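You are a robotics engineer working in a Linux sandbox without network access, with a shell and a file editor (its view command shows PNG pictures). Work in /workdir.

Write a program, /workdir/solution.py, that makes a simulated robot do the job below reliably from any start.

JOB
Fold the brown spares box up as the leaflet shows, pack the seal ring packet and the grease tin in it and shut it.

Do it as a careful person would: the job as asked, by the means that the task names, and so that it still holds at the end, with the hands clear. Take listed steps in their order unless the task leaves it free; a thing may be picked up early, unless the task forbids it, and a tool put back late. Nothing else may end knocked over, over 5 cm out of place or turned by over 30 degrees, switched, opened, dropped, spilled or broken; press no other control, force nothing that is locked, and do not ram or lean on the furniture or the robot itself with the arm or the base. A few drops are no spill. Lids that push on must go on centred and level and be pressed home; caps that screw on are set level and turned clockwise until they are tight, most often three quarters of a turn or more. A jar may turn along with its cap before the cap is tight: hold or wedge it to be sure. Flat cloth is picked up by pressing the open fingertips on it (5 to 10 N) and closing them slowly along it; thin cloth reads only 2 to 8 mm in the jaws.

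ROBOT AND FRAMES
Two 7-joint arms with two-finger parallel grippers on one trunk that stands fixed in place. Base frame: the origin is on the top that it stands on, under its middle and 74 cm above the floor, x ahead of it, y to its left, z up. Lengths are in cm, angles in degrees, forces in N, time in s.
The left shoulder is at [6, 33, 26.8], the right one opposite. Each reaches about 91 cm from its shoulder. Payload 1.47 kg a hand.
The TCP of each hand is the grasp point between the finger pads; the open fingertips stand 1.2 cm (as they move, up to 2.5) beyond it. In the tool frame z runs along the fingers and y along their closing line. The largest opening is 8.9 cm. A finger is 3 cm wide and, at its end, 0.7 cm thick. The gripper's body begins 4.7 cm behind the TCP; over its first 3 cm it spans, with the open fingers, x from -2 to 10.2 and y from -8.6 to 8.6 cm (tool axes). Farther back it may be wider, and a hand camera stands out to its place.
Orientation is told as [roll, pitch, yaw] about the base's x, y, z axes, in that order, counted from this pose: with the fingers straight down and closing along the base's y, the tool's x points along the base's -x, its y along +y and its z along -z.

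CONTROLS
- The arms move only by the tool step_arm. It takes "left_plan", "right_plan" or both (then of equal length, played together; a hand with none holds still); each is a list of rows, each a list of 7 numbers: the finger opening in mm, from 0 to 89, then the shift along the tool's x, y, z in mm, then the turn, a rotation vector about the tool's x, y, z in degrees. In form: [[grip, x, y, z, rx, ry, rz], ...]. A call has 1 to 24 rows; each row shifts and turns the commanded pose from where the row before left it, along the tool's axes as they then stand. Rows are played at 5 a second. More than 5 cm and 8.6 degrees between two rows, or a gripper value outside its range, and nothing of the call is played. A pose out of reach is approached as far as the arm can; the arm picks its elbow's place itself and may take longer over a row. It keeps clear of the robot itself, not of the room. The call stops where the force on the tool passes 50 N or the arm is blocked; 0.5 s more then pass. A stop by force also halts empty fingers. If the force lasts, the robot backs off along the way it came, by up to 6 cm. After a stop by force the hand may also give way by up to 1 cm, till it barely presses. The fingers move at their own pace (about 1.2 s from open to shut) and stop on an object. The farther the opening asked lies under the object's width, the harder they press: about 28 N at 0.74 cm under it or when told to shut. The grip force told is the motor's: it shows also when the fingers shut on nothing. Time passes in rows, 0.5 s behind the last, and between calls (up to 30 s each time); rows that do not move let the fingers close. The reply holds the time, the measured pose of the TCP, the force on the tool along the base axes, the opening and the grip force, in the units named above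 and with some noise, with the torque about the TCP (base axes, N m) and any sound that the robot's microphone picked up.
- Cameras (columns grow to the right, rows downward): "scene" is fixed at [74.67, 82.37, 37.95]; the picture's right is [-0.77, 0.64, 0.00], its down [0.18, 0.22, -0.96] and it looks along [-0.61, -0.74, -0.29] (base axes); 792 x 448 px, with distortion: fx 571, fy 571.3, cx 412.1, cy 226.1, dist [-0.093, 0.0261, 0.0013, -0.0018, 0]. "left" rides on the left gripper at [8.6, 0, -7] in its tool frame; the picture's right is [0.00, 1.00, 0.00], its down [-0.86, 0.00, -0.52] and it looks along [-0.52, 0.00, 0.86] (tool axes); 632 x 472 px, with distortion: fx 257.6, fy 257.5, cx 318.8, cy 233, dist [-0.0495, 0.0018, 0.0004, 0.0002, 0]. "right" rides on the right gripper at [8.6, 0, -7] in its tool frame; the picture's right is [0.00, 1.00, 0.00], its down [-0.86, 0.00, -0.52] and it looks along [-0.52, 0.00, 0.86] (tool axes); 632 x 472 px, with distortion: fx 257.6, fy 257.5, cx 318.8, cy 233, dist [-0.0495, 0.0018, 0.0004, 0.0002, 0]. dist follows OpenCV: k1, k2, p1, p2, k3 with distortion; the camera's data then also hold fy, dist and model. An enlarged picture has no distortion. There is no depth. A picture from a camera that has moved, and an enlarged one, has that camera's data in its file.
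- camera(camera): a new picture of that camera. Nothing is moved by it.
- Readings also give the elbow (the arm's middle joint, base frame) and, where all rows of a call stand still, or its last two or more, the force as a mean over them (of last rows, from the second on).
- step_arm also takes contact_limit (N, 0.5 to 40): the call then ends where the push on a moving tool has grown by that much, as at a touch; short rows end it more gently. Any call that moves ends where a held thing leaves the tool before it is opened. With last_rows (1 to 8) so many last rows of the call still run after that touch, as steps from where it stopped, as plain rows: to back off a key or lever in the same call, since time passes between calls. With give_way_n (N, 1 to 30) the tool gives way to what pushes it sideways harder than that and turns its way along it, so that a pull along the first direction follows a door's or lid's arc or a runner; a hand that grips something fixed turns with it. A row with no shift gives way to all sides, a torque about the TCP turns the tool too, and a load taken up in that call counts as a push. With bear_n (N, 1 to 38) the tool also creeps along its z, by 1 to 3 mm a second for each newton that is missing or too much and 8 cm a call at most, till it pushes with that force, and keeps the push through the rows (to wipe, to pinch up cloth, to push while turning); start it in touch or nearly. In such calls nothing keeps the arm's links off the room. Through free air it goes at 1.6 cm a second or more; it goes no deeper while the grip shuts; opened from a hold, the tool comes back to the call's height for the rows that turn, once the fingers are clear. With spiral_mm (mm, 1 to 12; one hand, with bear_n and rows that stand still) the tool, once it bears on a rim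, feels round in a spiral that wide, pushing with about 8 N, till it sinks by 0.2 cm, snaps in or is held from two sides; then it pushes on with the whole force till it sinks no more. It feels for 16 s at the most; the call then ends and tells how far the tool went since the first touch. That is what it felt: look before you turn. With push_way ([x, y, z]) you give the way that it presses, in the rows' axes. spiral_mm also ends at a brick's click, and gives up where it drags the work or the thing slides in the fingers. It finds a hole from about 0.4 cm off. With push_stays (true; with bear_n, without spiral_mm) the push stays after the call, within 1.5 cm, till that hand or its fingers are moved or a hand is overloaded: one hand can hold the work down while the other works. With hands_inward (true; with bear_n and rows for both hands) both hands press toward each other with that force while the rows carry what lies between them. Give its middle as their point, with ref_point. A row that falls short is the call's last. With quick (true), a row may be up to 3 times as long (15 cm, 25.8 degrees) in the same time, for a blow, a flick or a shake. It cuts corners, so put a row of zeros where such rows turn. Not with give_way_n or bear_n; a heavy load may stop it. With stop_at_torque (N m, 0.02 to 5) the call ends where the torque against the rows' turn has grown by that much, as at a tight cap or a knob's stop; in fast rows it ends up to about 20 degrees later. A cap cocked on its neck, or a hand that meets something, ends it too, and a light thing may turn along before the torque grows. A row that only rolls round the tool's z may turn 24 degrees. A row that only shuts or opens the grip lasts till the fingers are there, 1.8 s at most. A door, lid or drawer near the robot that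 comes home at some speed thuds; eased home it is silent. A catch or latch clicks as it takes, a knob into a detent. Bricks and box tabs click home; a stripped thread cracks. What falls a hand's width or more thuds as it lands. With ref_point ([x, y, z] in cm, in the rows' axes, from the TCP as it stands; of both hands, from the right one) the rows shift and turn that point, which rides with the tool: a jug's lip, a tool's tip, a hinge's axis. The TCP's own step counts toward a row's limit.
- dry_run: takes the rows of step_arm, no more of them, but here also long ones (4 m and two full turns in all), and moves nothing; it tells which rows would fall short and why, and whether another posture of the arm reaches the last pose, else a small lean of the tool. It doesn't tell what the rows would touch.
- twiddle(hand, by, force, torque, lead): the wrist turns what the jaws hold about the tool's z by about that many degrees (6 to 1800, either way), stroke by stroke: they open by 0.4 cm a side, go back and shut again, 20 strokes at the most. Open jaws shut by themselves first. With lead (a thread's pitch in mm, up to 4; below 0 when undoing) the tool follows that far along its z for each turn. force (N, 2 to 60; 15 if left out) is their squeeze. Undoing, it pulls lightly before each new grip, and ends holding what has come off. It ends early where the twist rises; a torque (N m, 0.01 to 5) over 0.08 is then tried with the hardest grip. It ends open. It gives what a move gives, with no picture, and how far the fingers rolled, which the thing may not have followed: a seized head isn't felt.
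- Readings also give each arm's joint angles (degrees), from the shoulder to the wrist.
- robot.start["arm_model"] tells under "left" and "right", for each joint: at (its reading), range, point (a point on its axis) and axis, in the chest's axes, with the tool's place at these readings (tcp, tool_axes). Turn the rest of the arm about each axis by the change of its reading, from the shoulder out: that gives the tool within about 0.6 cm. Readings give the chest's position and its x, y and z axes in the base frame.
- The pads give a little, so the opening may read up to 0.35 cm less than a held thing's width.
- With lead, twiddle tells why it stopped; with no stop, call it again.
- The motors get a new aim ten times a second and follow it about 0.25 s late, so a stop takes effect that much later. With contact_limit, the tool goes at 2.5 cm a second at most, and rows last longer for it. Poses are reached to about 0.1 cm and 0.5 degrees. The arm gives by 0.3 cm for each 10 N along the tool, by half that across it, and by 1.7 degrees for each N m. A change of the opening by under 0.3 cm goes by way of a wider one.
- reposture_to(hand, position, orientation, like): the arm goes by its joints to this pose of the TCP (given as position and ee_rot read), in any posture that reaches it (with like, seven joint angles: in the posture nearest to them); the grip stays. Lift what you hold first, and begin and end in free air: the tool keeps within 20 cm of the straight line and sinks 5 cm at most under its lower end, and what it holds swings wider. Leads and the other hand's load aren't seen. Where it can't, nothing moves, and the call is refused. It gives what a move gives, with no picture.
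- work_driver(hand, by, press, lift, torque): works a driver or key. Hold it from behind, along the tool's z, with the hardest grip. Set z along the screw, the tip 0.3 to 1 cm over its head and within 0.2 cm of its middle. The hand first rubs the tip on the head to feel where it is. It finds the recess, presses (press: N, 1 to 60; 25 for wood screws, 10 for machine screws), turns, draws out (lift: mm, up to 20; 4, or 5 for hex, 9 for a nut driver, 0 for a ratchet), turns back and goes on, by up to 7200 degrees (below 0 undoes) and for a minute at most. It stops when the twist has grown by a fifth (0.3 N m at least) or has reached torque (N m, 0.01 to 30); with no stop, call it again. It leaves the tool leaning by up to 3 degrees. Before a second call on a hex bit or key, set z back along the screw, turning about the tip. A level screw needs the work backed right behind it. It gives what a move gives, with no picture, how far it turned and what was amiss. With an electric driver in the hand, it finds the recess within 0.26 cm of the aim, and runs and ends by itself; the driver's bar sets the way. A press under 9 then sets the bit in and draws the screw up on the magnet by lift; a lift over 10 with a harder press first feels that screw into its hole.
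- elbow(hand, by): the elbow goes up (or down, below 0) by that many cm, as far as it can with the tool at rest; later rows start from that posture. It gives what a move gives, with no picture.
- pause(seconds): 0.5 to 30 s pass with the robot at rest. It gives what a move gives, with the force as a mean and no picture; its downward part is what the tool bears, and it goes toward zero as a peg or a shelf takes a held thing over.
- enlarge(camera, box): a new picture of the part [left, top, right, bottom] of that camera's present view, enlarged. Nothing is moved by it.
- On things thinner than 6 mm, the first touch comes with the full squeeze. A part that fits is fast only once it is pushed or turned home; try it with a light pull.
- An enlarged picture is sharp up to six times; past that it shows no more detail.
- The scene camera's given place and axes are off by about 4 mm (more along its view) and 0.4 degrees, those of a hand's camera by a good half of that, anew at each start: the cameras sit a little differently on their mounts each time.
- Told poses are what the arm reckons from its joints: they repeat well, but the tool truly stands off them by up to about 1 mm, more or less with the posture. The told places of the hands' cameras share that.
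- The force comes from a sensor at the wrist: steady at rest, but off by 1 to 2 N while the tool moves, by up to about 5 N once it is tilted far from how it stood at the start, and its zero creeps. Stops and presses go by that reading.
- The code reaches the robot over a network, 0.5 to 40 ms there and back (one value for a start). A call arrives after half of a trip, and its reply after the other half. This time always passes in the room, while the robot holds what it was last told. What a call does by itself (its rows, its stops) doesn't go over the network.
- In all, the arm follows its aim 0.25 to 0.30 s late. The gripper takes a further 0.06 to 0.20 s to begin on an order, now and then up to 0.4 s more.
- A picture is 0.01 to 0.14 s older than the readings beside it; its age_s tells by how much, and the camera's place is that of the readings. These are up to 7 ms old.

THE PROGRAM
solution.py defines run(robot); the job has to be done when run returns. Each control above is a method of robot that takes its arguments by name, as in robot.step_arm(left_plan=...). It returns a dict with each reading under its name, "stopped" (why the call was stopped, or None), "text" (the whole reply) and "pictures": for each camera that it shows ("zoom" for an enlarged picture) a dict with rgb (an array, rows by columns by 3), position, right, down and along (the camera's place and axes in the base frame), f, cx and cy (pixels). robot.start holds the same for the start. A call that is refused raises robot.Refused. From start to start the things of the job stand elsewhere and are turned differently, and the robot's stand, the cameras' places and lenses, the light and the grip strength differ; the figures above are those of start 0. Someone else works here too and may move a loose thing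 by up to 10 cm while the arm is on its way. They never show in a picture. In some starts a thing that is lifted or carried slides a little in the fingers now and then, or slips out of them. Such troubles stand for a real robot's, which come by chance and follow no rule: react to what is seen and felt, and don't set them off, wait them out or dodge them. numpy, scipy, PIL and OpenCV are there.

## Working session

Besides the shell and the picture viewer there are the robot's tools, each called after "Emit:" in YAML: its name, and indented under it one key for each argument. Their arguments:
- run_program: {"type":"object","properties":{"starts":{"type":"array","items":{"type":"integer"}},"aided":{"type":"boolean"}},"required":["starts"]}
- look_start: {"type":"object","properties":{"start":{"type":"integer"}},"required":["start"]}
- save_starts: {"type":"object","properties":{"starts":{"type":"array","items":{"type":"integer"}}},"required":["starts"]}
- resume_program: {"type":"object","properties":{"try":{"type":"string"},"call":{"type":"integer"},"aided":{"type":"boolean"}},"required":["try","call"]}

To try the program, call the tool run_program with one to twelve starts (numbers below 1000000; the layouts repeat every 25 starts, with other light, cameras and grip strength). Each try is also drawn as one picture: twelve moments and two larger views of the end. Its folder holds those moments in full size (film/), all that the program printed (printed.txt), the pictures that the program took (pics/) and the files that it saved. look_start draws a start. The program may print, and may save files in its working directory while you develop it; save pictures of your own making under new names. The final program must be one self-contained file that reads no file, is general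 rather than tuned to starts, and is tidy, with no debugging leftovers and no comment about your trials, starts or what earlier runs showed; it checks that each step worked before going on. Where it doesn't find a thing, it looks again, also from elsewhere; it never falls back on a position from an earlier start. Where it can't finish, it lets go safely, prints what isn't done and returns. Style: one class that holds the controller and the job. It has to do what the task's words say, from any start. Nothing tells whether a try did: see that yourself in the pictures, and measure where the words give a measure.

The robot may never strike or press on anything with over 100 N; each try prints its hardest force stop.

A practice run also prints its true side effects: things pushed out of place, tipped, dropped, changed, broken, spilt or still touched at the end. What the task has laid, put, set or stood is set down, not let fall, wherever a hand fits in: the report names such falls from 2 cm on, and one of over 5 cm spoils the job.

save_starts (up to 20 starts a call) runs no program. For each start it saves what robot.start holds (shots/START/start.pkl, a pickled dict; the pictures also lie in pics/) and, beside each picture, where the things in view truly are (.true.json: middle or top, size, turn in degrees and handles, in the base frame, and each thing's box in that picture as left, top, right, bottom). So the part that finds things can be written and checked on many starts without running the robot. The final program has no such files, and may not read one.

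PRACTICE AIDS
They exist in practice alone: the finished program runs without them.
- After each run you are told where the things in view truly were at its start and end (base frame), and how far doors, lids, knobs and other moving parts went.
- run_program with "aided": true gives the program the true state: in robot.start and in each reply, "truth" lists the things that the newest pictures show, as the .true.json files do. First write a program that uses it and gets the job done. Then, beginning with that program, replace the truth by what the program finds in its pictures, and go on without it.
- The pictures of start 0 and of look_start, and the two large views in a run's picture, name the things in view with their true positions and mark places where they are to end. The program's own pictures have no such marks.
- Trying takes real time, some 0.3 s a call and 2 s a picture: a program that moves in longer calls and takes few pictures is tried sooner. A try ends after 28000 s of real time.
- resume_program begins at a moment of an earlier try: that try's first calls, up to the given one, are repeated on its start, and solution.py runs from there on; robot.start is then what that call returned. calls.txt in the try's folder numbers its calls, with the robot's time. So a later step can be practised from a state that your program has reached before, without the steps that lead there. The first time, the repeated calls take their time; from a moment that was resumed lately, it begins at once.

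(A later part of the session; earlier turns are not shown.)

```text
truly, at the start (base frame, cm): brown spares box middle [19.2, 9.2, 0.2], turned -2.0 degrees; seal ring packet middle [29.8, -21.8, 0.9], turned -98.0 degrees; brown spares box inside top [19.2, 9.4, 0.3], turned -2.0 degrees; grease tin middle [4.2, -14.0, 0.9], turned 108.0 degrees; brown spares box right back ear middle [31.3, 21.1, 0.2], turned to 0.0 degrees (shut 90.0, open 0.0); brown spares box right side middle [31.0, 8.8, 0.2], turned to 0.0 degrees (shut 90.0, open 0.0); brown spares box right lid wing middle [30.7, 33.3, 0.2], turned to 0.0 degrees (shut 90.0, open 0.0); brown spares box right front ear middle [30.6, -3.4, 0.2], turned to -0.0 degrees (shut 90.0, open 0.0); brown spares box back wall middle [19.5, 21.5, 0.2], turned to -0.0 degrees (shut 90.0, open 0.0); brown spares box inner wall middle [18.6, -9.1, 0.2], turned to -0.0 degrees (shut 90.0, open 0.0); brown spares box wall top middle [18.7, -6.1, 0.2], turned to -0.0 degrees (shut 90.0, open 0.0); brown spares box lid middle [19.9, 33.3, 0.2], turned to 0.0 degrees (shut 90.0, open 0.0); brown spares box front wall middle [18.8, -3.1, 0.2], turned to -0.0 degrees (shut 90.0, open 0.0); brown spares box lid flap middle [20.2, 44.6, 0.2], turned to 0.0 degrees (shut 90.0, open 0.0); brown spares box left back ear middle [7.7, 21.8, 0.2], turned to 0.0 degrees (shut 90.0, open 0.0); brown spares box left side middle [7.3, 9.5, 0.2], turned to 0.0 degrees (shut 90.0, open 0.0)
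truly, at the end (base frame, cm): brown spares box wall top middle [21.6, -15.3, 5.5], turned to 81.1 degrees (shut 90.0, open 0.0); brown spares box lid middle [24.7, -5.7, 5.4], turned to 92.4 degrees (shut 90.0, open 0.0); brown spares box lid flap middle [21.9, -14.5, 3.2], turned to 87.4 degrees (shut 90.0, open 0.0); brown spares box right front ear middle [27.5, -17.2, 2.8], turned to 89.6 degrees (shut 90.0, open 0.0); brown spares box inner wall middle [21.7, -14.9, 2.9], turned to 98.1 degrees (shut 90.0, open 0.0); brown spares box front wall middle [21.5, -15.6, 2.8], turned to 89.5 degrees (shut 90.0, open 0.0); brown spares box right lid wing middle [32.9, -8.7, 3.3], turned to 89.9 degrees (shut 90.0, open 0.0); brown spares box right side middle [33.2, -9.2, 2.8], turned to 89.8 degrees (shut 90.0, open 0.0); brown spares box back wall middle [27.6, 2.9, 2.8], turned to 87.8 degrees (shut 90.0, open 0.0); brown spares box left lid wing middle [16.5, -3.4, 3.3], turned to 93.8 degrees (shut 90.0, open 0.0); brown spares box left side middle [15.8, -3.5, 2.8], turned to 89.5 degrees (shut 90.0, open 0.0)
truly, parts that move: brown spares box right back ear turns from 90 (shut) to 0 (open) degrees: 0 at the start, -21.6 to 164.6 on the way, 91.4 at the end; brown spares box right side turns from 90 (shut) to 0 (open) degrees: 0 at the start, 0 to 144.1 on the way, 89.8 at the end; brown spares box right lid wing turns from 90 (shut) to 0 (open) degrees: 0 at the start, 0 to 160.7 on the way, 89.9 at the end; brown spares box right front ear turns from 90 (shut) to 0 (open) degrees: -0 at the start, -21.6 to 154.4 on the way, 89.6 at the end; brown spares box back wall turns from 90 (shut) to 0 (open) degrees: -0 at the start, -0.3 to 90.5 on the way, 87.8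 at the end; brown spares box inner wall turns from 90 (shut) to 0 (open) degrees: -0 at the start, -0 to 109.3 on the way, 98.1 at the end; brown spares box wall top turns from 90 (shut) to 0 (open) degrees: -0 at the start, -0 to 97 on the way, 81.1 at the end; brown spares box lid turns from 90 (shut) to 0 (open) degrees: 0 at the start, -3 to 92.4 on the way, 92.4 at the end
The box is folded, packed and shut.

start 182: the program ran to its end; ended at 1328 s after 777 calls; force stops 0; side effects: none; picture: runs/090_start182/film.png
truly, at the start (base frame, cm): brown spares box middle [13.4, 16.4, 0.2], turned 2.0 degrees; seal ring packet middle [13.9, -13.6, 0.9], turned 168.0 degrees; brown spares box inside top [13.4, 16.5, 0.3], turned 2.0 degrees; grease tin middle [14.7, -22.1, 0.9], turned -174.0 degrees; brown spares box right side middle [25.2, 16.7, 0.2], turned to 0.0 degrees (shut 90.0, open 0.0); brown spares box right front ear middle [25.6, 4.5, 0.2], turned to -0.0 degrees (shut 90.0, open 0.0); brown spares box right back ear middle [24.8, 29.0, 0.2], turned to 0.0 degrees (shut 90.0, open 0.0); brown spares box inner wall middle [14.0, -1.9, 0.2], turned to -0.0 degrees (shut 90.0, open 0.0); brown spares box front wall middle [13.8, 4.0, 0.2], turned to -0.0 degrees (shut 90.0, open 0.0); brown spares box wall top middle [13.9, 1.0, 0.2], turned to -0.0 degrees (shut 90.0, open 0.0); brown spares box back wall middle [13.0, 28.7, 0.2], turned to -0.0 degrees (shut 90.0, open 0.0); brown spares box right lid wing middle [23.4, 41.2, 0.2], turned to 0.0 degrees (shut 90.0, open 0.0)
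truly, at the end (base frame, cm): brown spares box inside top [24.8, -3.0, 0.3], turned -13.0 degrees; brown spares box wall top middle [22.6, -12.3, 5.5], turned to 80.8 degrees (shut 90.0, open 0.0); brown spares box lid middle [24.9, -2.5, 5.1], turned to 94.2 degrees (shut 90.0, open 0.0); brown spares box left lid wing middle [16.5, -0.8, 3.0], turned to 94.7 degrees (shut 90.0, open 0.0); brown spares box left side middle [15.8, -1.1, 2.8], turned to 89.6 degrees (shut 90.0, open 0.0); brown spares box inner wall middle [22.6, -11.9, 3.0], turned to 98.3 degrees (shut 90.0, open 0.0); brown spares box front wall middle [22.5, -12.6, 2.8], turned to 89.5 degrees (shut 90.0, open 0.0); brown spares box lid flap middle [22.7, -11.5, 2.6], turned to 85.7 degrees (shut 90.0, open 0.0); brown spares box back wall middle [27.0, 6.3, 2.8], turned to 87.9 degrees (shut 90.0, open 0.0); brown spares box right lid wing middle [33.3, -4.8, 3.0], turned to 90.0 degrees (shut 90.0, open 0.0); brown spares box right side middle [33.6, -5.3, 2.8], turned to 89.6 degrees (shut 90.0, open 0.0)
truly, parts that move: brown spares box right side turns from 90 (shut) to 0 (open) degrees: 0 at the start, 0 to 142.4 on the way, 89.6 at the end; brown spares box right front ear turns from 90 (shut) to 0 (open) degrees: -0 at the start, -17.1 to 153.4 on the way, 89.6 at the end; brown spares box right back ear turns from 90 (shut) to 0 (open) degrees: 0 at the start, -17.1 to 160.5 on the way, 90.2 at the end; brown spares box inner wall turns from 90 (shut) to 0 (open) degrees: -0 at the start, -0 to 108.7 on the way, 98.3 at the end; brown spares box front wall turns from 90 (shut) to 0 (open) degrees: -0 at the start, -0.2 to 90.7 on the way, 89.5 at the end; brown spares box wall top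 turns from 90 (shut) to 0 (open) degrees: -0 at the start, -0.1 to 94.9 on the way, 80.8 at the end; brown spares box back wall turns from 90 (shut) to 0 (open) degrees: -0 at the start, -2.1 to 90.6 on the way, 87.9 at the end; brown spares box right lid wing turns from 90 (shut) to 0 (open) degrees: 0 at the start, 0 to 162.9 on the way, 90 at the end
The box is folded, packed and shut.

start 185: the program ran to its end; ended at 1266 s after 754 calls; force stops 0; side effects: none; picture: runs/090_start185/film.png
truly, at the start (base frame, cm): brown spares box middle [23.7, 7.5, 0.2], turned 1.0 degrees; seal ring packet middle [24.5, -26.1, 0.9], turned 120.0 degrees; brown spares box inside top [23.7, 7.7, 0.3], turned 1.0 degrees; grease tin middle [11.6, -23.1, 0.9], turned -118.0 degrees; brown spares box right side middle [35.6, 7.7, 0.2], turned to 0.0 degrees (shut 90.0, open 0.0); brown spares box right back ear middle [35.4, 19.9, 0.2], turned to 0.0 degrees (shut 90.0, open 0.0); brown spares box right front ear middle [35.7, -4.6, 0.2], turned to -0.0 degrees (shut 90.0, open 0.0); brown spares box back wall middle [23.6, 19.8, 0.2], turned to -0.0 degrees (shut 90.0, open 0.0); brown spares box inner wall middle [24.0, -10.7, 0.2], turned to -0.0 degrees (shut 90.0, open 0.0); brown spares box right lid wing middle [34.2, 32.1, 0.2], turned to 0.0 degrees (shut 90.0, open 0.0); brown spares box front wall middle [23.9, -4.8, 0.2], turned to -0.0 degrees (shut 90.0, open 0.0); brown spares box wall top middle [23.9, -7.8, 0.2], turned to -0.0 degrees (shut 90.0, open 0.0)
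truly, at the end (base frame, cm): brown spares box inside top [24.5, -5.9, 0.3], turned 5.0 degrees; brown spares box wall top middle [25.4, -15.4, 5.5], turned to 81.5 degrees (shut 90.0, open 0.0); brown spares box lid middle [24.5, -5.4, 5.1], turned to 94.0 degrees (shut 90.0, open 0.0); brown spares box right lid wing middle [33.1, -4.9, 3.0], turned to 90.1 degrees (shut 90.0, open 0.0); brown spares box right side middle [33.6, -5.2, 2.8], turned to 89.7 degrees (shut 90.0, open 0.0); brown spares box inner wall middle [25.3, -15.0, 2.9], turned to 97.6 degrees (shut 90.0, open 0.0); brown spares box front wall middle [25.4, -15.7, 2.8], turned to 89.5 degrees (shut 90.0, open 0.0); brown spares box lid flap middle [25.3, -14.6, 2.6], turned to 85.9 degrees (shut 90.0, open 0.0); brown spares box back wall middle [23.6, 3.6, 2.8], turned to 88.1 degrees (shut 90.0, open 0.0); brown spares box left lid wing middle [15.9, -6.5, 3.0], turned to 93.5 degrees (shut 90.0, open 0.0); brown spares box left side middle [15.4, -6.9, 2.8], turned to 89.7 degrees (shut 90.0, open 0.0)
truly, parts that move: brown spares box right side turns from 90 (shut) to 0 (open) degrees: 0 at the start, 0 to 143.3 on the way, 89.7 at the end; brown spares box right back ear turns from 90 (shut) to 0 (open) degrees: 0 at the start, -19.4 to 167.8 on the way, 92.6 at the end; brown spares box right front ear turns from 90 (shut) to 0 (open) degrees: -0 at the start, -19.5 to 149 on the way, 89.6 at the end; brown spares box back wall turns from 90 (shut) to 0 (open) degrees: -0 at the start, -0.3 to 90.6 on the way, 88.1 at the end; brown spares box inner wall turns from 90 (shut) to 0 (open) degrees: -0 at the start, -0 to 108.9 on the way, 97.6 at the end; brown spares box right lid wing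 turns from 90 (shut) to 0 (open) degrees: 0 at the start, 0 to 160.6 on the way, 90.1 at the end; brown spares box front wall turns from 90 (shut) to 0 (open) degrees: -0 at the start, -0 to 90.5 on the way, 89.5 at the end; brown spares box wall top turns from 90 (shut) to 0 (open) degrees: -0 at the start, -0 to 96.8 on the way, 81.5 at the end
The seal ring packet touched something on its way down.
Trying to pack the grease tin: stopped in row 7 (left hand): the held thing left the tool; the commanded pose is now the measured one.
The box is folded, packed and shut.

start 186: the program ran to its end; ended at 1663 s after 935 calls; force stops 0; side effects: none; picture: runs/090_start186/film.png
truly, at the start (base frame, cm): brown spares box middle [17.1, -8.4, 0.2], turned -177.0 degrees; seal ring packet middle [4.1, 18.0, 0.9], turned -76.0 degrees; grease tin middle [16.6, 26.1, 0.9], turned -47.0 degrees; leaflet middle [43.8, -10.6, 13.3], turned -93.0 degrees; brown spares box left side middle [28.9, -7.7, 0.2], turned to 0.0 degrees (shut 90.0, open 0.0); brown spares box left front ear middle [28.2, 4.6, 0.2], turned to -0.0 degrees (shut 90.0, open 0.0); brown spares box left back ear middle [29.6, -19.9, 0.2], turned to 0.0 degrees (shut 90.0, open 0.0); marker pen middle [45.0, 34.0, 0.9], turned -70.0 degrees; parts bin middle [49.0, 71.0, 6.3], turned -90.0 degrees; brown spares box front wall middle [16.4, 3.9, 0.2], turned to -0.0 degrees (shut 90.0, open 0.0); brown spares box wall top middle [16.2, 6.9, 0.2], turned to -0.0 degrees (shut 90.0, open 0.0); brown spares box inner wall middle [16.0, 9.9, 0.2], turned to -0.0 degrees (shut 90.0, open 0.0); brown spares box back wall middle [17.8, -20.7, 0.2], turned to -0.0 degrees (shut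 90.0, open 0.0); brown spares box left lid wing middle [29.3, -32.2, 0.2], turned to 0.0 degrees (shut 90.0, open 0.0); brown spares box lid middle [18.5, -32.5, 0.2], turned to 0.0 degrees (shut 90.0, open 0.0)
truly, at the end (base frame, cm): brown spares box inside top [24.0, 6.1, 0.3], turned -178.0 degrees; brown spares box wall top middle [23.6, 15.6, 5.5], turned to 81.0 degrees (shut 90.0, open 0.0); brown spares box lid middle [24.0, 5.6, 5.1], turned to 93.9 degrees (shut 90.0, open 0.0); brown spares box right lid wing middle [15.3, 5.5, 3.0], turned to 90.1 degrees (shut 90.0, open 0.0); brown spares box right side middle [14.8, 5.9, 2.8], turned to 89.7 degrees (shut 90.0, open 0.0); brown spares box inner wall middle [23.6, 15.2, 2.9], turned to 98.1 degrees (shut 90.0, open 0.0); brown spares box front wall middle [23.6, 15.9, 2.8], turned to 89.5 degrees (shut 90.0, open 0.0); brown spares box lid flap middle [23.6, 14.8, 2.6], turned to 86.0 degrees (shut 90.0, open 0.0); brown spares box back wall middle [24.4, -3.5, 2.8], turned to 88.1 degrees (shut 90.0, open 0.0); leaflet middle [43.8, -10.5, 13.3], turned -93.0 degrees; brown spares box left lid wing middle [32.5, 6.2, 3.0], turned to 94.4 degrees (shut 90.0, open 0.0); brown spares box left side middle [33.1, 6.6, 2.8], turned to 89.9 degrees (shut 90.0, open 0.0)
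truly, parts that move: brown spares box left side turns from 90 (shut) to 0 (open) degrees: 0 at the start, 0 to 145.1 on the way, 89.9 at the end; brown spares box left front ear turns from 90 (shut) to 0 (open) degrees: -0 at the start, -24.5 to 157 on the way, 89.6 at the end; brown spares box left back ear turns from 90 (shut) to 0 (open) degrees: 0 at the start, -24.5 to 166.8 on the way, 93.3 at the end; brown spares box front wall turns from 90 (shut) to 0 (open) degrees: -0 at the start, -0 to 90.5 on the way, 89.5 at the end; brown spares box wall top turns from 90 (shut) to 0 (open) degrees: -0 at the start, -0 to 97.2 on the way, 81 at the end; brown spares box inner wall turns from 90 (shut) to 0 (open) degrees: -0 at the start, -0 to 109.5 on the way, 98.1 at the end; brown spares box back wall turns from 90 (shut) to 0 (open) degrees: -0 at the start, -2.4 to 90.6 on the way, 88.1 at the end; brown spares box left lid wing turns from 90 (shut) to 0 (open) degrees: 0 at the start, 0 to 160.2 on the way, 94.4 at the end
The box is folded, packed and shut.

start 187: the program ran to its end; ended at 1107 s after 648 calls; force stops 0; side effects: none; picture: runs/090_start187/film.png
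truly, at the start (base frame, cm): brown spares box middle [17.0, 12.5, 0.2], turned 12.0 degrees; seal ring packet middle [23.8, -17.8, 0.9], turned -8.0 degrees; brown spares box inside top [17.0, 12.7, 0.3], turned 12.0 degrees; grease tin middle [14.2, -21.4, 0.9], turned -93.0 degrees; brown spares box right side middle [28.6, 14.9, 0.2], turned to 0.0 degrees (shut 90.0, open 0.0); brown spares box right back ear middle [26.1, 26.9, 0.2], turned to 0.0 degrees (shut 90.0, open 0.0); brown spares box right front ear middle [31.1, 2.9, 0.2], turned to -0.0 degrees (shut 90.0, open 0.0); brown spares box right lid wing middle [22.6, 38.7, 0.2], turned to 0.0 degrees (shut 90.0, open 0.0); brown spares box back wall middle [14.5, 24.6, 0.2], turned to -0.0 degrees (shut 90.0, open 0.0); brown spares box front wall middle [19.6, 0.4, 0.2], turned to -0.0 degrees (shut 90.0, open 0.0); brown spares box inner wall middle [20.8, -5.4, 0.2], turned to -0.0 degrees (shut 90.0, open 0.0); brown spares box wall top middle [20.2, -2.5, 0.2], turned to -0.0 degrees (shut 90.0, open 0.0); brown spares box lid middle [12.1, 36.1, 0.2], turned to 0.0 degrees (shut 90.0, open 0.0)
truly, at the end (base frame, cm): brown spares box inside top [25.0, -6.7, 0.3], turned -12.0 degrees; brown spares box wall top middle [23.0, -16.0, 5.5], turned to 81.6 degrees (shut 90.0, open 0.0); brown spares box lid middle [25.1, -6.2, 5.2], turned to 93.8 degrees (shut 90.0, open 0.0); brown spares box left lid wing middle [16.7, -4.7, 3.1], turned to 94.0 degrees (shut 90.0, open 0.0); brown spares box left side middle [16.0, -5.0, 2.8], turned to 89.6 degrees (shut 90.0, open 0.0); brown spares box inner wall middle [23.1, -15.7, 2.9], turned to 97.6 degrees (shut 90.0, open 0.0); brown spares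 box lid flap middle [23.2, -15.2, 2.8], turned to 86.1 degrees (shut 90.0, open 0.0); brown spares box front wall middle [23.0, -16.4, 2.8], turned to 89.5 degrees (shut 90.0, open 0.0); brown spares box back wall middle [27.0, 2.7, 2.8], turned to 87.8 degrees (shut 90.0, open 0.0); brown spares box right lid wing middle [33.6, -8.3, 3.1], turned to 89.9 degrees (shut 90.0, open 0.0); brown spares box right side middle [33.9, -8.8, 2.8], turned to 89.9 degrees (shut 90.0, open 0.0)
truly, parts that move: brown spares box right side turns from 90 (shut) to 0 (open) degrees: 0 at the start, 0 to 145.7 on the way, 89.9 at the end; brown spares box right back ear turns from 90 (shut) to 0 (open) degrees: 0 at the start, -26.2 to 165.1 on the way, 90.1 at the end; brown spares box right front ear turns from 90 (shut) to 0 (open) degrees: -0 at the start, -26.2 to 153.8 on the way, 89.6 at the end; brown spares box right lid wing turns from 90 (shut) to 0 (open) degrees: 0 at the start, 0 to 162.5 on the way, 89.9 at the end; brown spares box back wall turns from 90 (shut) to 0 (open) degrees: -0 at the start, -0.3 to 90.6 on the way, 87.8 at the end; brown spares box front wall turns from 90 (shut) to 0 (open) degrees: -0 at the start, -0 to 90.5 on the way, 89.5 at the end; brown spares box inner wall turns from 90 (shut) to 0 (open) degrees: -0 at the start, -0 to 109.3 on the way, 97.6 at the end; brown spares box wall top turns from 90 (shut) to 0 (open) degrees: -0 at the start, -0 to 97.2 on the way, 81.6 at the end
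The box is folded, packed and shut.

start 190: the program ran to its end; ended at 348 s after 207 calls; force stops 0; side effects: spares on the floor; picture: runs/090_start190/film.png
truly, at the start (base frame, cm): brown spares box middle [11.2, -15.7, 0.2], turned 2.0 degrees; seal ring packet middle [18.9, -43.7, 0.9], turned 54.0 degrees; brown spares box inside top [11.2, -15.5, 0.3], turned 2.0 degrees; grease tin middle [7.6, -53.0, 0.9], turned 102.0 degrees; brown spares box right back ear middle [22.5, -3.0, 0.2], turned to 0.0 degrees (shut 90.0, open 0.0); brown spares box right side middle [23.0, -15.2, 0.2], turned to 0.0 degrees (shut 90.0, open 0.0); brown spares box right lid wing middle [21.0, 9.2, 0.2], turned to 0.0 degrees (shut 90.0, open 0.0); brown spares box right front ear middle [23.5, -27.5, 0.2], turned to -0.0 degrees (shut 90.0, open 0.0); brown spares box back wall middle [10.7, -3.4, 0.2], turned to -0.0 degrees (shut 90.0, open 0.0); brown spares box lid middle [10.2, 8.4, 0.2], turned to 0.0 degrees (shut 90.0, open 0.0)
truly, at the end (base frame, cm): seal ring packet middle [18.9, -43.7, 0.9], turned 54.0 degrees; grease tin middle [7.6, -53.0, 0.9], turned 102.0 degrees
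truly, parts that move: brown spares box right back ear turns from 90 (shut) to 0 (open) degrees: 0 at the start, -24.1 to 0.1 on the way, -9.8 at the end; brown spares box right side turns from 90 (shut) to 0 (open) degrees: 0 at the start, 0 to 145 on the way, 83.8 at the end; brown spares box right lid wing turns from 90 (shut) to 0 (open) degrees: 0 at the start, 0 to 0.2 on the way, 0.2 at the end; brown spares box right front ear turns from 90 (shut) to 0 (open) degrees: -0 at the start, -24.2 to -0 on the way, -9.8 at the end; brown spares box back wall turns from 90 (shut) to 0 (open) degrees: -0 at the start, -2.2 to 0.1 on the way, -2 at the end; brown spares box lid turns from 90 (shut) to 0 (open) degrees: 0 at the start, -1.6 to 0.2 on the way, -1.6 at the end; brown spares box lid flap turns from 90 (shut) to 0 (open) degrees: 0 at the start, 0 to 0.2 on the way, 0.1 at the end; brown spares box front wall turns from 90 (shut) to 0 (open) degrees: -0 at the start, -2 to 0.2 on the way, -1.1 at the end
Stopped: the box is not in sight. Not done: fold the far front ear; fold the far back ear; fold the near back ear; square the sides; roll the front wall over; lock the front wall; fold the back wall up; raise the wings; fold the far wing; fold the near wing; fold the flap; pack the seal ring packet; pack the grease tin; shut the lid

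start 192: the program ran to its end; ended at 1407 s after 815 calls; force stops 1, the hardest at 50 N; side effects: none; picture: runs/090_start192/film.png
truly, at the start (base frame, cm): brown spares box middle [17.0, -9.6, 0.2], turned 180.0 degrees; seal ring packet middle [-0.3, 16.5, 0.9], turned -168.0 degrees; brown spares box inside top [17.0, -9.8, 0.3], turned 180.0 degrees; leaflet middle [44.1, -23.5, 13.3], turned -94.0 degrees; marker pen middle [45.0, 34.0, 0.9], turned -70.0 degrees; brown spares box left side middle [28.8, -9.6, 0.2], turned to 0.0 degrees (shut 90.0, open 0.0); brown spares box left front ear middle [28.9, 2.6, 0.2], turned to -0.0 degrees (shut 90.0, open 0.0); brown spares box left back ear middle [28.8, -21.9, 0.2], turned to 0.0 degrees (shut 90.0, open 0.0); brown spares box front wall middle [17.1, 2.7, 0.2], turned to -0.0 degrees (shut 90.0, open 0.0); brown spares box wall top middle [17.1, 5.7, 0.2], turned to -0.0 degrees (shut 90.0, open 0.0); brown spares box inner wall middle [17.1, 8.7, 0.2], turned to -0.0 degrees (shut 90.0, open 0.0); brown spares box back wall middle [17.0, -21.9, 0.2], turned to -0.0 degrees (shut 90.0, open 0.0); brown spares box left lid wing middle [27.7, -34.1, 0.2], turned to 0.0 degrees (shut 90.0, open 0.0); brown spares box right side middle [5.2, -9.6, 0.2], turned to 0.0 degrees (shut 90.0, open 0.0); brown spares box right front ear middle [5.3, 2.7, 0.2], turned to -0.0 degrees (shut 90.0, open 0.0)
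truly, at the end (base frame, cm): brown spares box inside top [21.1, 6.1, 0.3], turned -177.0 degrees; brown spares box wall top middle [20.7, 15.6, 5.5], turned to 83.5 degrees (shut 90.0, open 0.0); brown spares box lid middle [21.1, 5.6, 5.2], turned to 93.5 degrees (shut 90.0, open 0.0); brown spares box right lid wing middle [12.4, 5.5, 3.1], turned to 89.8 degrees (shut 90.0, open 0.0); brown spares box right side middle [11.9, 5.8, 2.8], turned to 89.8 degrees (shut 90.0, open 0.0); brown spares box inner wall middle [20.7, 15.2, 2.9], turned to 95.6 degrees (shut 90.0, open 0.0); brown spares box front wall middle [20.6, 15.9, 2.8], turned to 89.5 degrees (shut 90.0, open 0.0); brown spares box lid flap middle [20.7, 14.8, 2.7], turned to 86.5 degrees (shut 90.0, open 0.0); brown spares box back wall middle [21.5, -3.5, 2.8], turned to 88.4 degrees (shut 90.0, open 0.0); leaflet middle [44.1, -23.5, 13.3], turned -94.0 degrees; brown spares box left lid wing middle [29.6, 6.3, 3.1], turned to 94.7 degrees (shut 90.0, open 0.0); brown spares box left side middle [30.2, 6.7, 2.8], turned to 89.8 degrees (shut 90.0, open 0.0)
truly, parts that move: brown spares box left side turns from 90 (shut) to 0 (open) degrees: 0 at the start, 0 to 143.5 on the way, 89.8 at the end; brown spares box left front ear turns from 90 (shut) to 0 (open) degrees: -0 at the start, -20.1 to 156.9 on the way, 89.6 at the end; brown spares box left back ear turns from 90 (shut) to 0 (open) degrees: 0 at the start, -20.1 to 167.7 on the way, 95.2 at the end; brown spares box front wall turns from 90 (shut) to 0 (open) degrees: -0 at the start, -0 to 90.5 on the way, 89.5 at the end; brown spares box wall top turns from 90 (shut) to 0 (open) degrees: -0 at the start, -0 to 96.5 on the way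, 83.5 at the end; brown spares box inner wall turns from 90 (shut) to 0 (open) degrees: -0 at the start, -0 to 101.7 on the way, 95.6 at the end; brown spares box back wall turns from 90 (shut) to 0 (open) degrees: -0 at the start, -1 to 90.7 on the way, 88.4 at the end; brown spares box left lid wing turns from 90 (shut) to 0 (open) degrees: 0 at the start, 0 to 160.9 on the way, 94.7 at the end
The box is folded, packed and shut.

start 194: the program ran to its end; ended at 1235 s after 716 calls; force stops 0; side effects: none; picture: runs/090_start194/film.png
truly, at the start (base frame, cm): brown spares box middle [19.4, 16.8, 0.2], turned -4.0 degrees; seal ring packet middle [16.1, -20.3, 0.9], turned 100.0 degrees; brown spares box inside top [19.4, 17.0, 0.3], turned -4.0 degrees; grease tin middle [2.4, -11.1, 0.9], turned 144.0 degrees; brown spares box right back ear middle [32.0, 28.3, 0.2], turned to 0.0 degrees (shut 90.0, open 0.0); brown spares box right side middle [31.2, 16.0, 0.2], turned to -0.0 degrees (shut 90.0, open 0.0); brown spares box right lid wing middle [31.9, 40.5, 0.2], turned to 0.0 degrees (shut 90.0, open 0.0); brown spares box back wall middle [20.3, 29.1, 0.2], turned to -0.0 degrees (shut 90.0, open 0.0); brown spares box right front ear middle [30.4, 3.8, 0.2], turned to -0.0 degrees (shut 90.0, open 0.0); brown spares box lid middle [21.1, 40.9, 0.2], turned to 0.0 degrees (shut 90.0, open 0.0); brown spares box inner wall middle [18.2, -1.4, 0.2], turned to -0.0 degrees (shut 90.0, open 0.0); brown spares box wall top middle [18.4, 1.6, 0.2], turned to -0.0 degrees (shut 90.0, open 0.0); brown spares box front wall middle [18.6, 4.5, 0.2], turned to -0.0 degrees (shut 90.0, open 0.0); brown spares box left back ear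 middle [8.5, 29.9, 0.2], turned to 0.0 degrees (shut 90.0, open 0.0); brown spares box lid flap middle [21.9, 52.2, 0.2], turned to 0.0 degrees (shut 90.0, open 0.0); brown spares box left side middle [7.6, 17.7, 0.2], turned to 0.0 degrees (shut 90.0, open 0.0)
truly, at the end (base frame, cm): brown spares box inside top [24.5, -6.0, 0.3], turned -12.0 degrees; brown spares box wall top middle [22.5, -15.3, 5.5], turned to 82.6 degrees (shut 90.0, open 0.0); brown spares box lid middle [24.6, -5.5, 5.1], turned to 93.8 degrees (shut 90.0, open 0.0); brown spares box inner wall middle [22.6, -14.9, 2.9], turned to 96.6 degrees (shut 90.0, open 0.0); brown spares box front wall middle [22.4, -15.6, 2.8], turned to 89.5 degrees (shut 90.0, open 0.0); brown spares box lid flap middle [22.7, -14.5, 2.6], turned to 86.1 degrees (shut 90.0, open 0.0); brown spares box right lid wing middle [33.1, -7.6, 3.0], turned to 89.5 degrees (shut 90.0, open 0.0); brown spares box right side middle [33.4, -8.1, 2.8], turned to 89.7 degrees (shut 90.0, open 0.0); brown spares box left lid wing middle [16.2, -4.0, 3.0], turned to 94.6 degrees (shut 90.0, open 0.0); brown spares box left side middle [15.5, -4.2, 2.8], turned to 89.7 degrees (shut 90.0, open 0.0); brown spares box back wall middle [26.6, 3.4, 2.8], turned to 88.2 degrees (shut 90.0, open 0.0)
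truly, parts that move: brown spares box right back ear turns from 90 (shut) to 0 (open) degrees: 0 at the start, -24.4 to 166.8 on the way, 93.7 at the end; brown spares box right side turns from 90 (shut) to 0 (open) degrees: -0 at the start, -0 to 145.1 on the way, 89.7 at the end; brown spares box right lid wing turns from 90 (shut) to 0 (open) degrees: 0 at the start, 0 to 161.3 on the way, 89.5 at the end; brown spares box back wall turns from 90 (shut) to 0 (open) degrees: -0 at the start, -0.3 to 90.6 on the way, 88.2 at the end; brown spares box right front ear turns from 90 (shut) to 0 (open) degrees: -0 at the start, -24.4 to 152.4 on the way, 89.6 at the end; brown spares box lid turns from 90 (shut) to 0 (open) degrees: 0 at the start, -3.9 to 93.8 on the way, 93.8 at the end; brown spares box inner wall turns from 90 (shut) to 0 (open) degrees: -0 at the start, -0 to 108.9 on the way, 96.6 at the end; brown spares box wall top turns from 90 (shut) to 0 (open) degrees: -0 at the start, -0 to 96.9 on the way, 82.6 at the end
The box is folded, packed and shut.

start 196: the program ran to its end; ended at 1205 s after 721 calls; force stops 0; side effects: none; picture: runs/090_start196/film.png
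truly, at the start (base frame, cm): brown spares box middle [17.1, 14.6, 0.2], turned 19.0 degrees; seal ring packet middle [25.9, -12.7, 0.9], turned 70.0 degrees; brown spares box inside top [17.0, 14.8, 0.3], turned 19.0 degrees; grease tin middle [16.2, -13.8, 0.9], turned 51.0 degrees; brown spares box right side middle [28.2, 18.5, 0.2], turned to 0.0 degrees (shut 90.0, open 0.0); brown spares box right back ear middle [24.2, 30.0, 0.2], turned to 0.0 degrees (shut 90.0, open 0.0); brown spares box inner wall middle [23.0, -2.7, 0.2], turned to -0.0 degrees (shut 90.0, open 0.0); brown spares box right front ear middle [32.2, 6.9, 0.2], turned to -0.0 degrees (shut 90.0, open 0.0); brown spares box wall top middle [22.1, 0.1, 0.2], turned to -0.0 degrees (shut 90.0, open 0.0); brown spares box front wall middle [21.1, 2.9, 0.2], turned to -0.0 degrees (shut 90.0, open 0.0); brown spares box back wall middle [13.0, 26.2, 0.2], turned to -0.0 degrees (shut 90.0, open 0.0); brown spares box left front ear middle [9.9, -0.8, 0.2], turned to -0.0 degrees (shut 90.0, open 0.0)
truly, at the end (base frame, cm): brown spares box inside top [25.9, -3.5, 0.3], turned -7.0 degrees; brown spares box wall top middle [24.7, -12.9, 5.5], turned to 81.6 degrees (shut 90.0, open 0.0); brown spares box lid middle [26.0, -3.0, 5.2], turned to 93.5 degrees (shut 90.0, open 0.0); brown spares box left lid wing middle [17.4, -2.2, 3.1], turned to 94.0 degrees (shut 90.0, open 0.0); brown spares box left side middle [16.8, -2.4, 2.8], turned to 89.7 degrees (shut 90.0, open 0.0); brown spares box inner wall middle [24.7, -12.5, 2.9], turned to 97.5 degrees (shut 90.0, open 0.0); brown spares box front wall middle [24.6, -13.2, 2.8], turned to 89.5 degrees (shut 90.0, open 0.0); brown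 spares box lid flap middle [24.8, -12.1, 2.7], turned to 86.4 degrees (shut 90.0, open 0.0); brown spares box back wall middle [27.1, 6.0, 2.8], turned to 88.1 degrees (shut 90.0, open 0.0); brown spares box right lid wing middle [34.6, -4.4, 3.1], turned to 89.9 degrees (shut 90.0, open 0.0); brown spares box right side middle [35.0, -4.8, 2.8], turned to 89.7 degrees (shut 90.0, open 0.0)
truly, parts that move: brown spares box right side turns from 90 (shut) to 0 (open) degrees: 0 at the start, 0 to 145.6 on the way, 89.7 at the end; brown spares box right back ear turns from 90 (shut) to 0 (open) degrees: 0 at the start, -25.7 to 166.5 on the way, 93.1 at the end; brown spares box inner wall turns from 90 (shut) to 0 (open) degrees: -0 at the start, -0 to 108.7 on the way, 97.5 at the end; brown spares box right front ear turns from 90 (shut) to 0 (open) degrees: -0 at the start, -25.7 to 152.1 on the way, 89.6 at the end; brown spares box wall top turns from 90 (shut) to 0 (open) degrees: -0 at the start, -0.2 to 96.5 on the way, 81.6 at the end; brown spares box front wall turns from 90 (shut) to 0 (open) degrees: -0 at the start, -0 to 90.5 on the way, 89.5 at the end; brown spares box back wall turns from 90 (shut) to 0 (open) degrees: -0 at the start, -1.9 to 90.6 on the way, 88.1 at the end; brown spares box left front ear turns from 90 (shut) to 0 (open) degrees: -0 at the start, -23 to 154.6 on the way, 89.6 at the end
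The box is folded, packed and shut.
```

```bash
cd /workdir; cp -r src /tmp/src090; cp solution.py /tmp/final090.py; tail -n 60 runs/090_start190/calls.txt | awk '{printf "%s:%s:%s ",$1,$2,substr($4,1,4)}'; echo; C=$(grep camera runs/090_start190/calls.txt | awk '{print $1}' | tail -n 16 | tr '\n' ' '); echo $C; dev/pc 090_start190 4 440 $C
```

```text
148:256.3:repo 149:258.6:repo 150:258.6:came 151:258.7:came 152:266.3:step 153:269.2:repo 154:270.6:repo 155:270.6:came 156:270.7:came 157:273.8:step 158:273.9:came 159:273.9:came 160:274.9:step 161:276.5:step 162:277.6:step 163:279.0:step 164:280.5:step 165:282.1:step 166:285.0:repo 167:286.6:repo 168:286.6:came 169:286.7:came 170:290.2:step 171:293.0:repo 172:294.8:repo 173:297.0:repo 174:298.4:repo 175:298.4:came 176:298.5:came 177:301.6:step 178:301.6:came 179:301.7:came 180:302.9:step 181:303.7:step 182:304.4:step 183:305.2:step 184:310.5:step 185:311.3:step 186:314.8:paus 187:317.1:step 188:319.4:step 189:321.5:step 190:323.1:repo 191:325.9:repo 192:327.4:repo 193:329.3:repo 194:329.3:came 195:329.4:came 196:333.2:repo 197:335.9:repo 198:337.6:repo 199:338.8:repo 200:339.6:repo 201:344.0:repo 202:344.0:came 203:344.1:came 204:346.5:repo 205:347.5:repo 206:347.5:came 207:347.6:came 
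155 156 158 159 168 169 175 176 178 179 194 195 202 203 206 207
```

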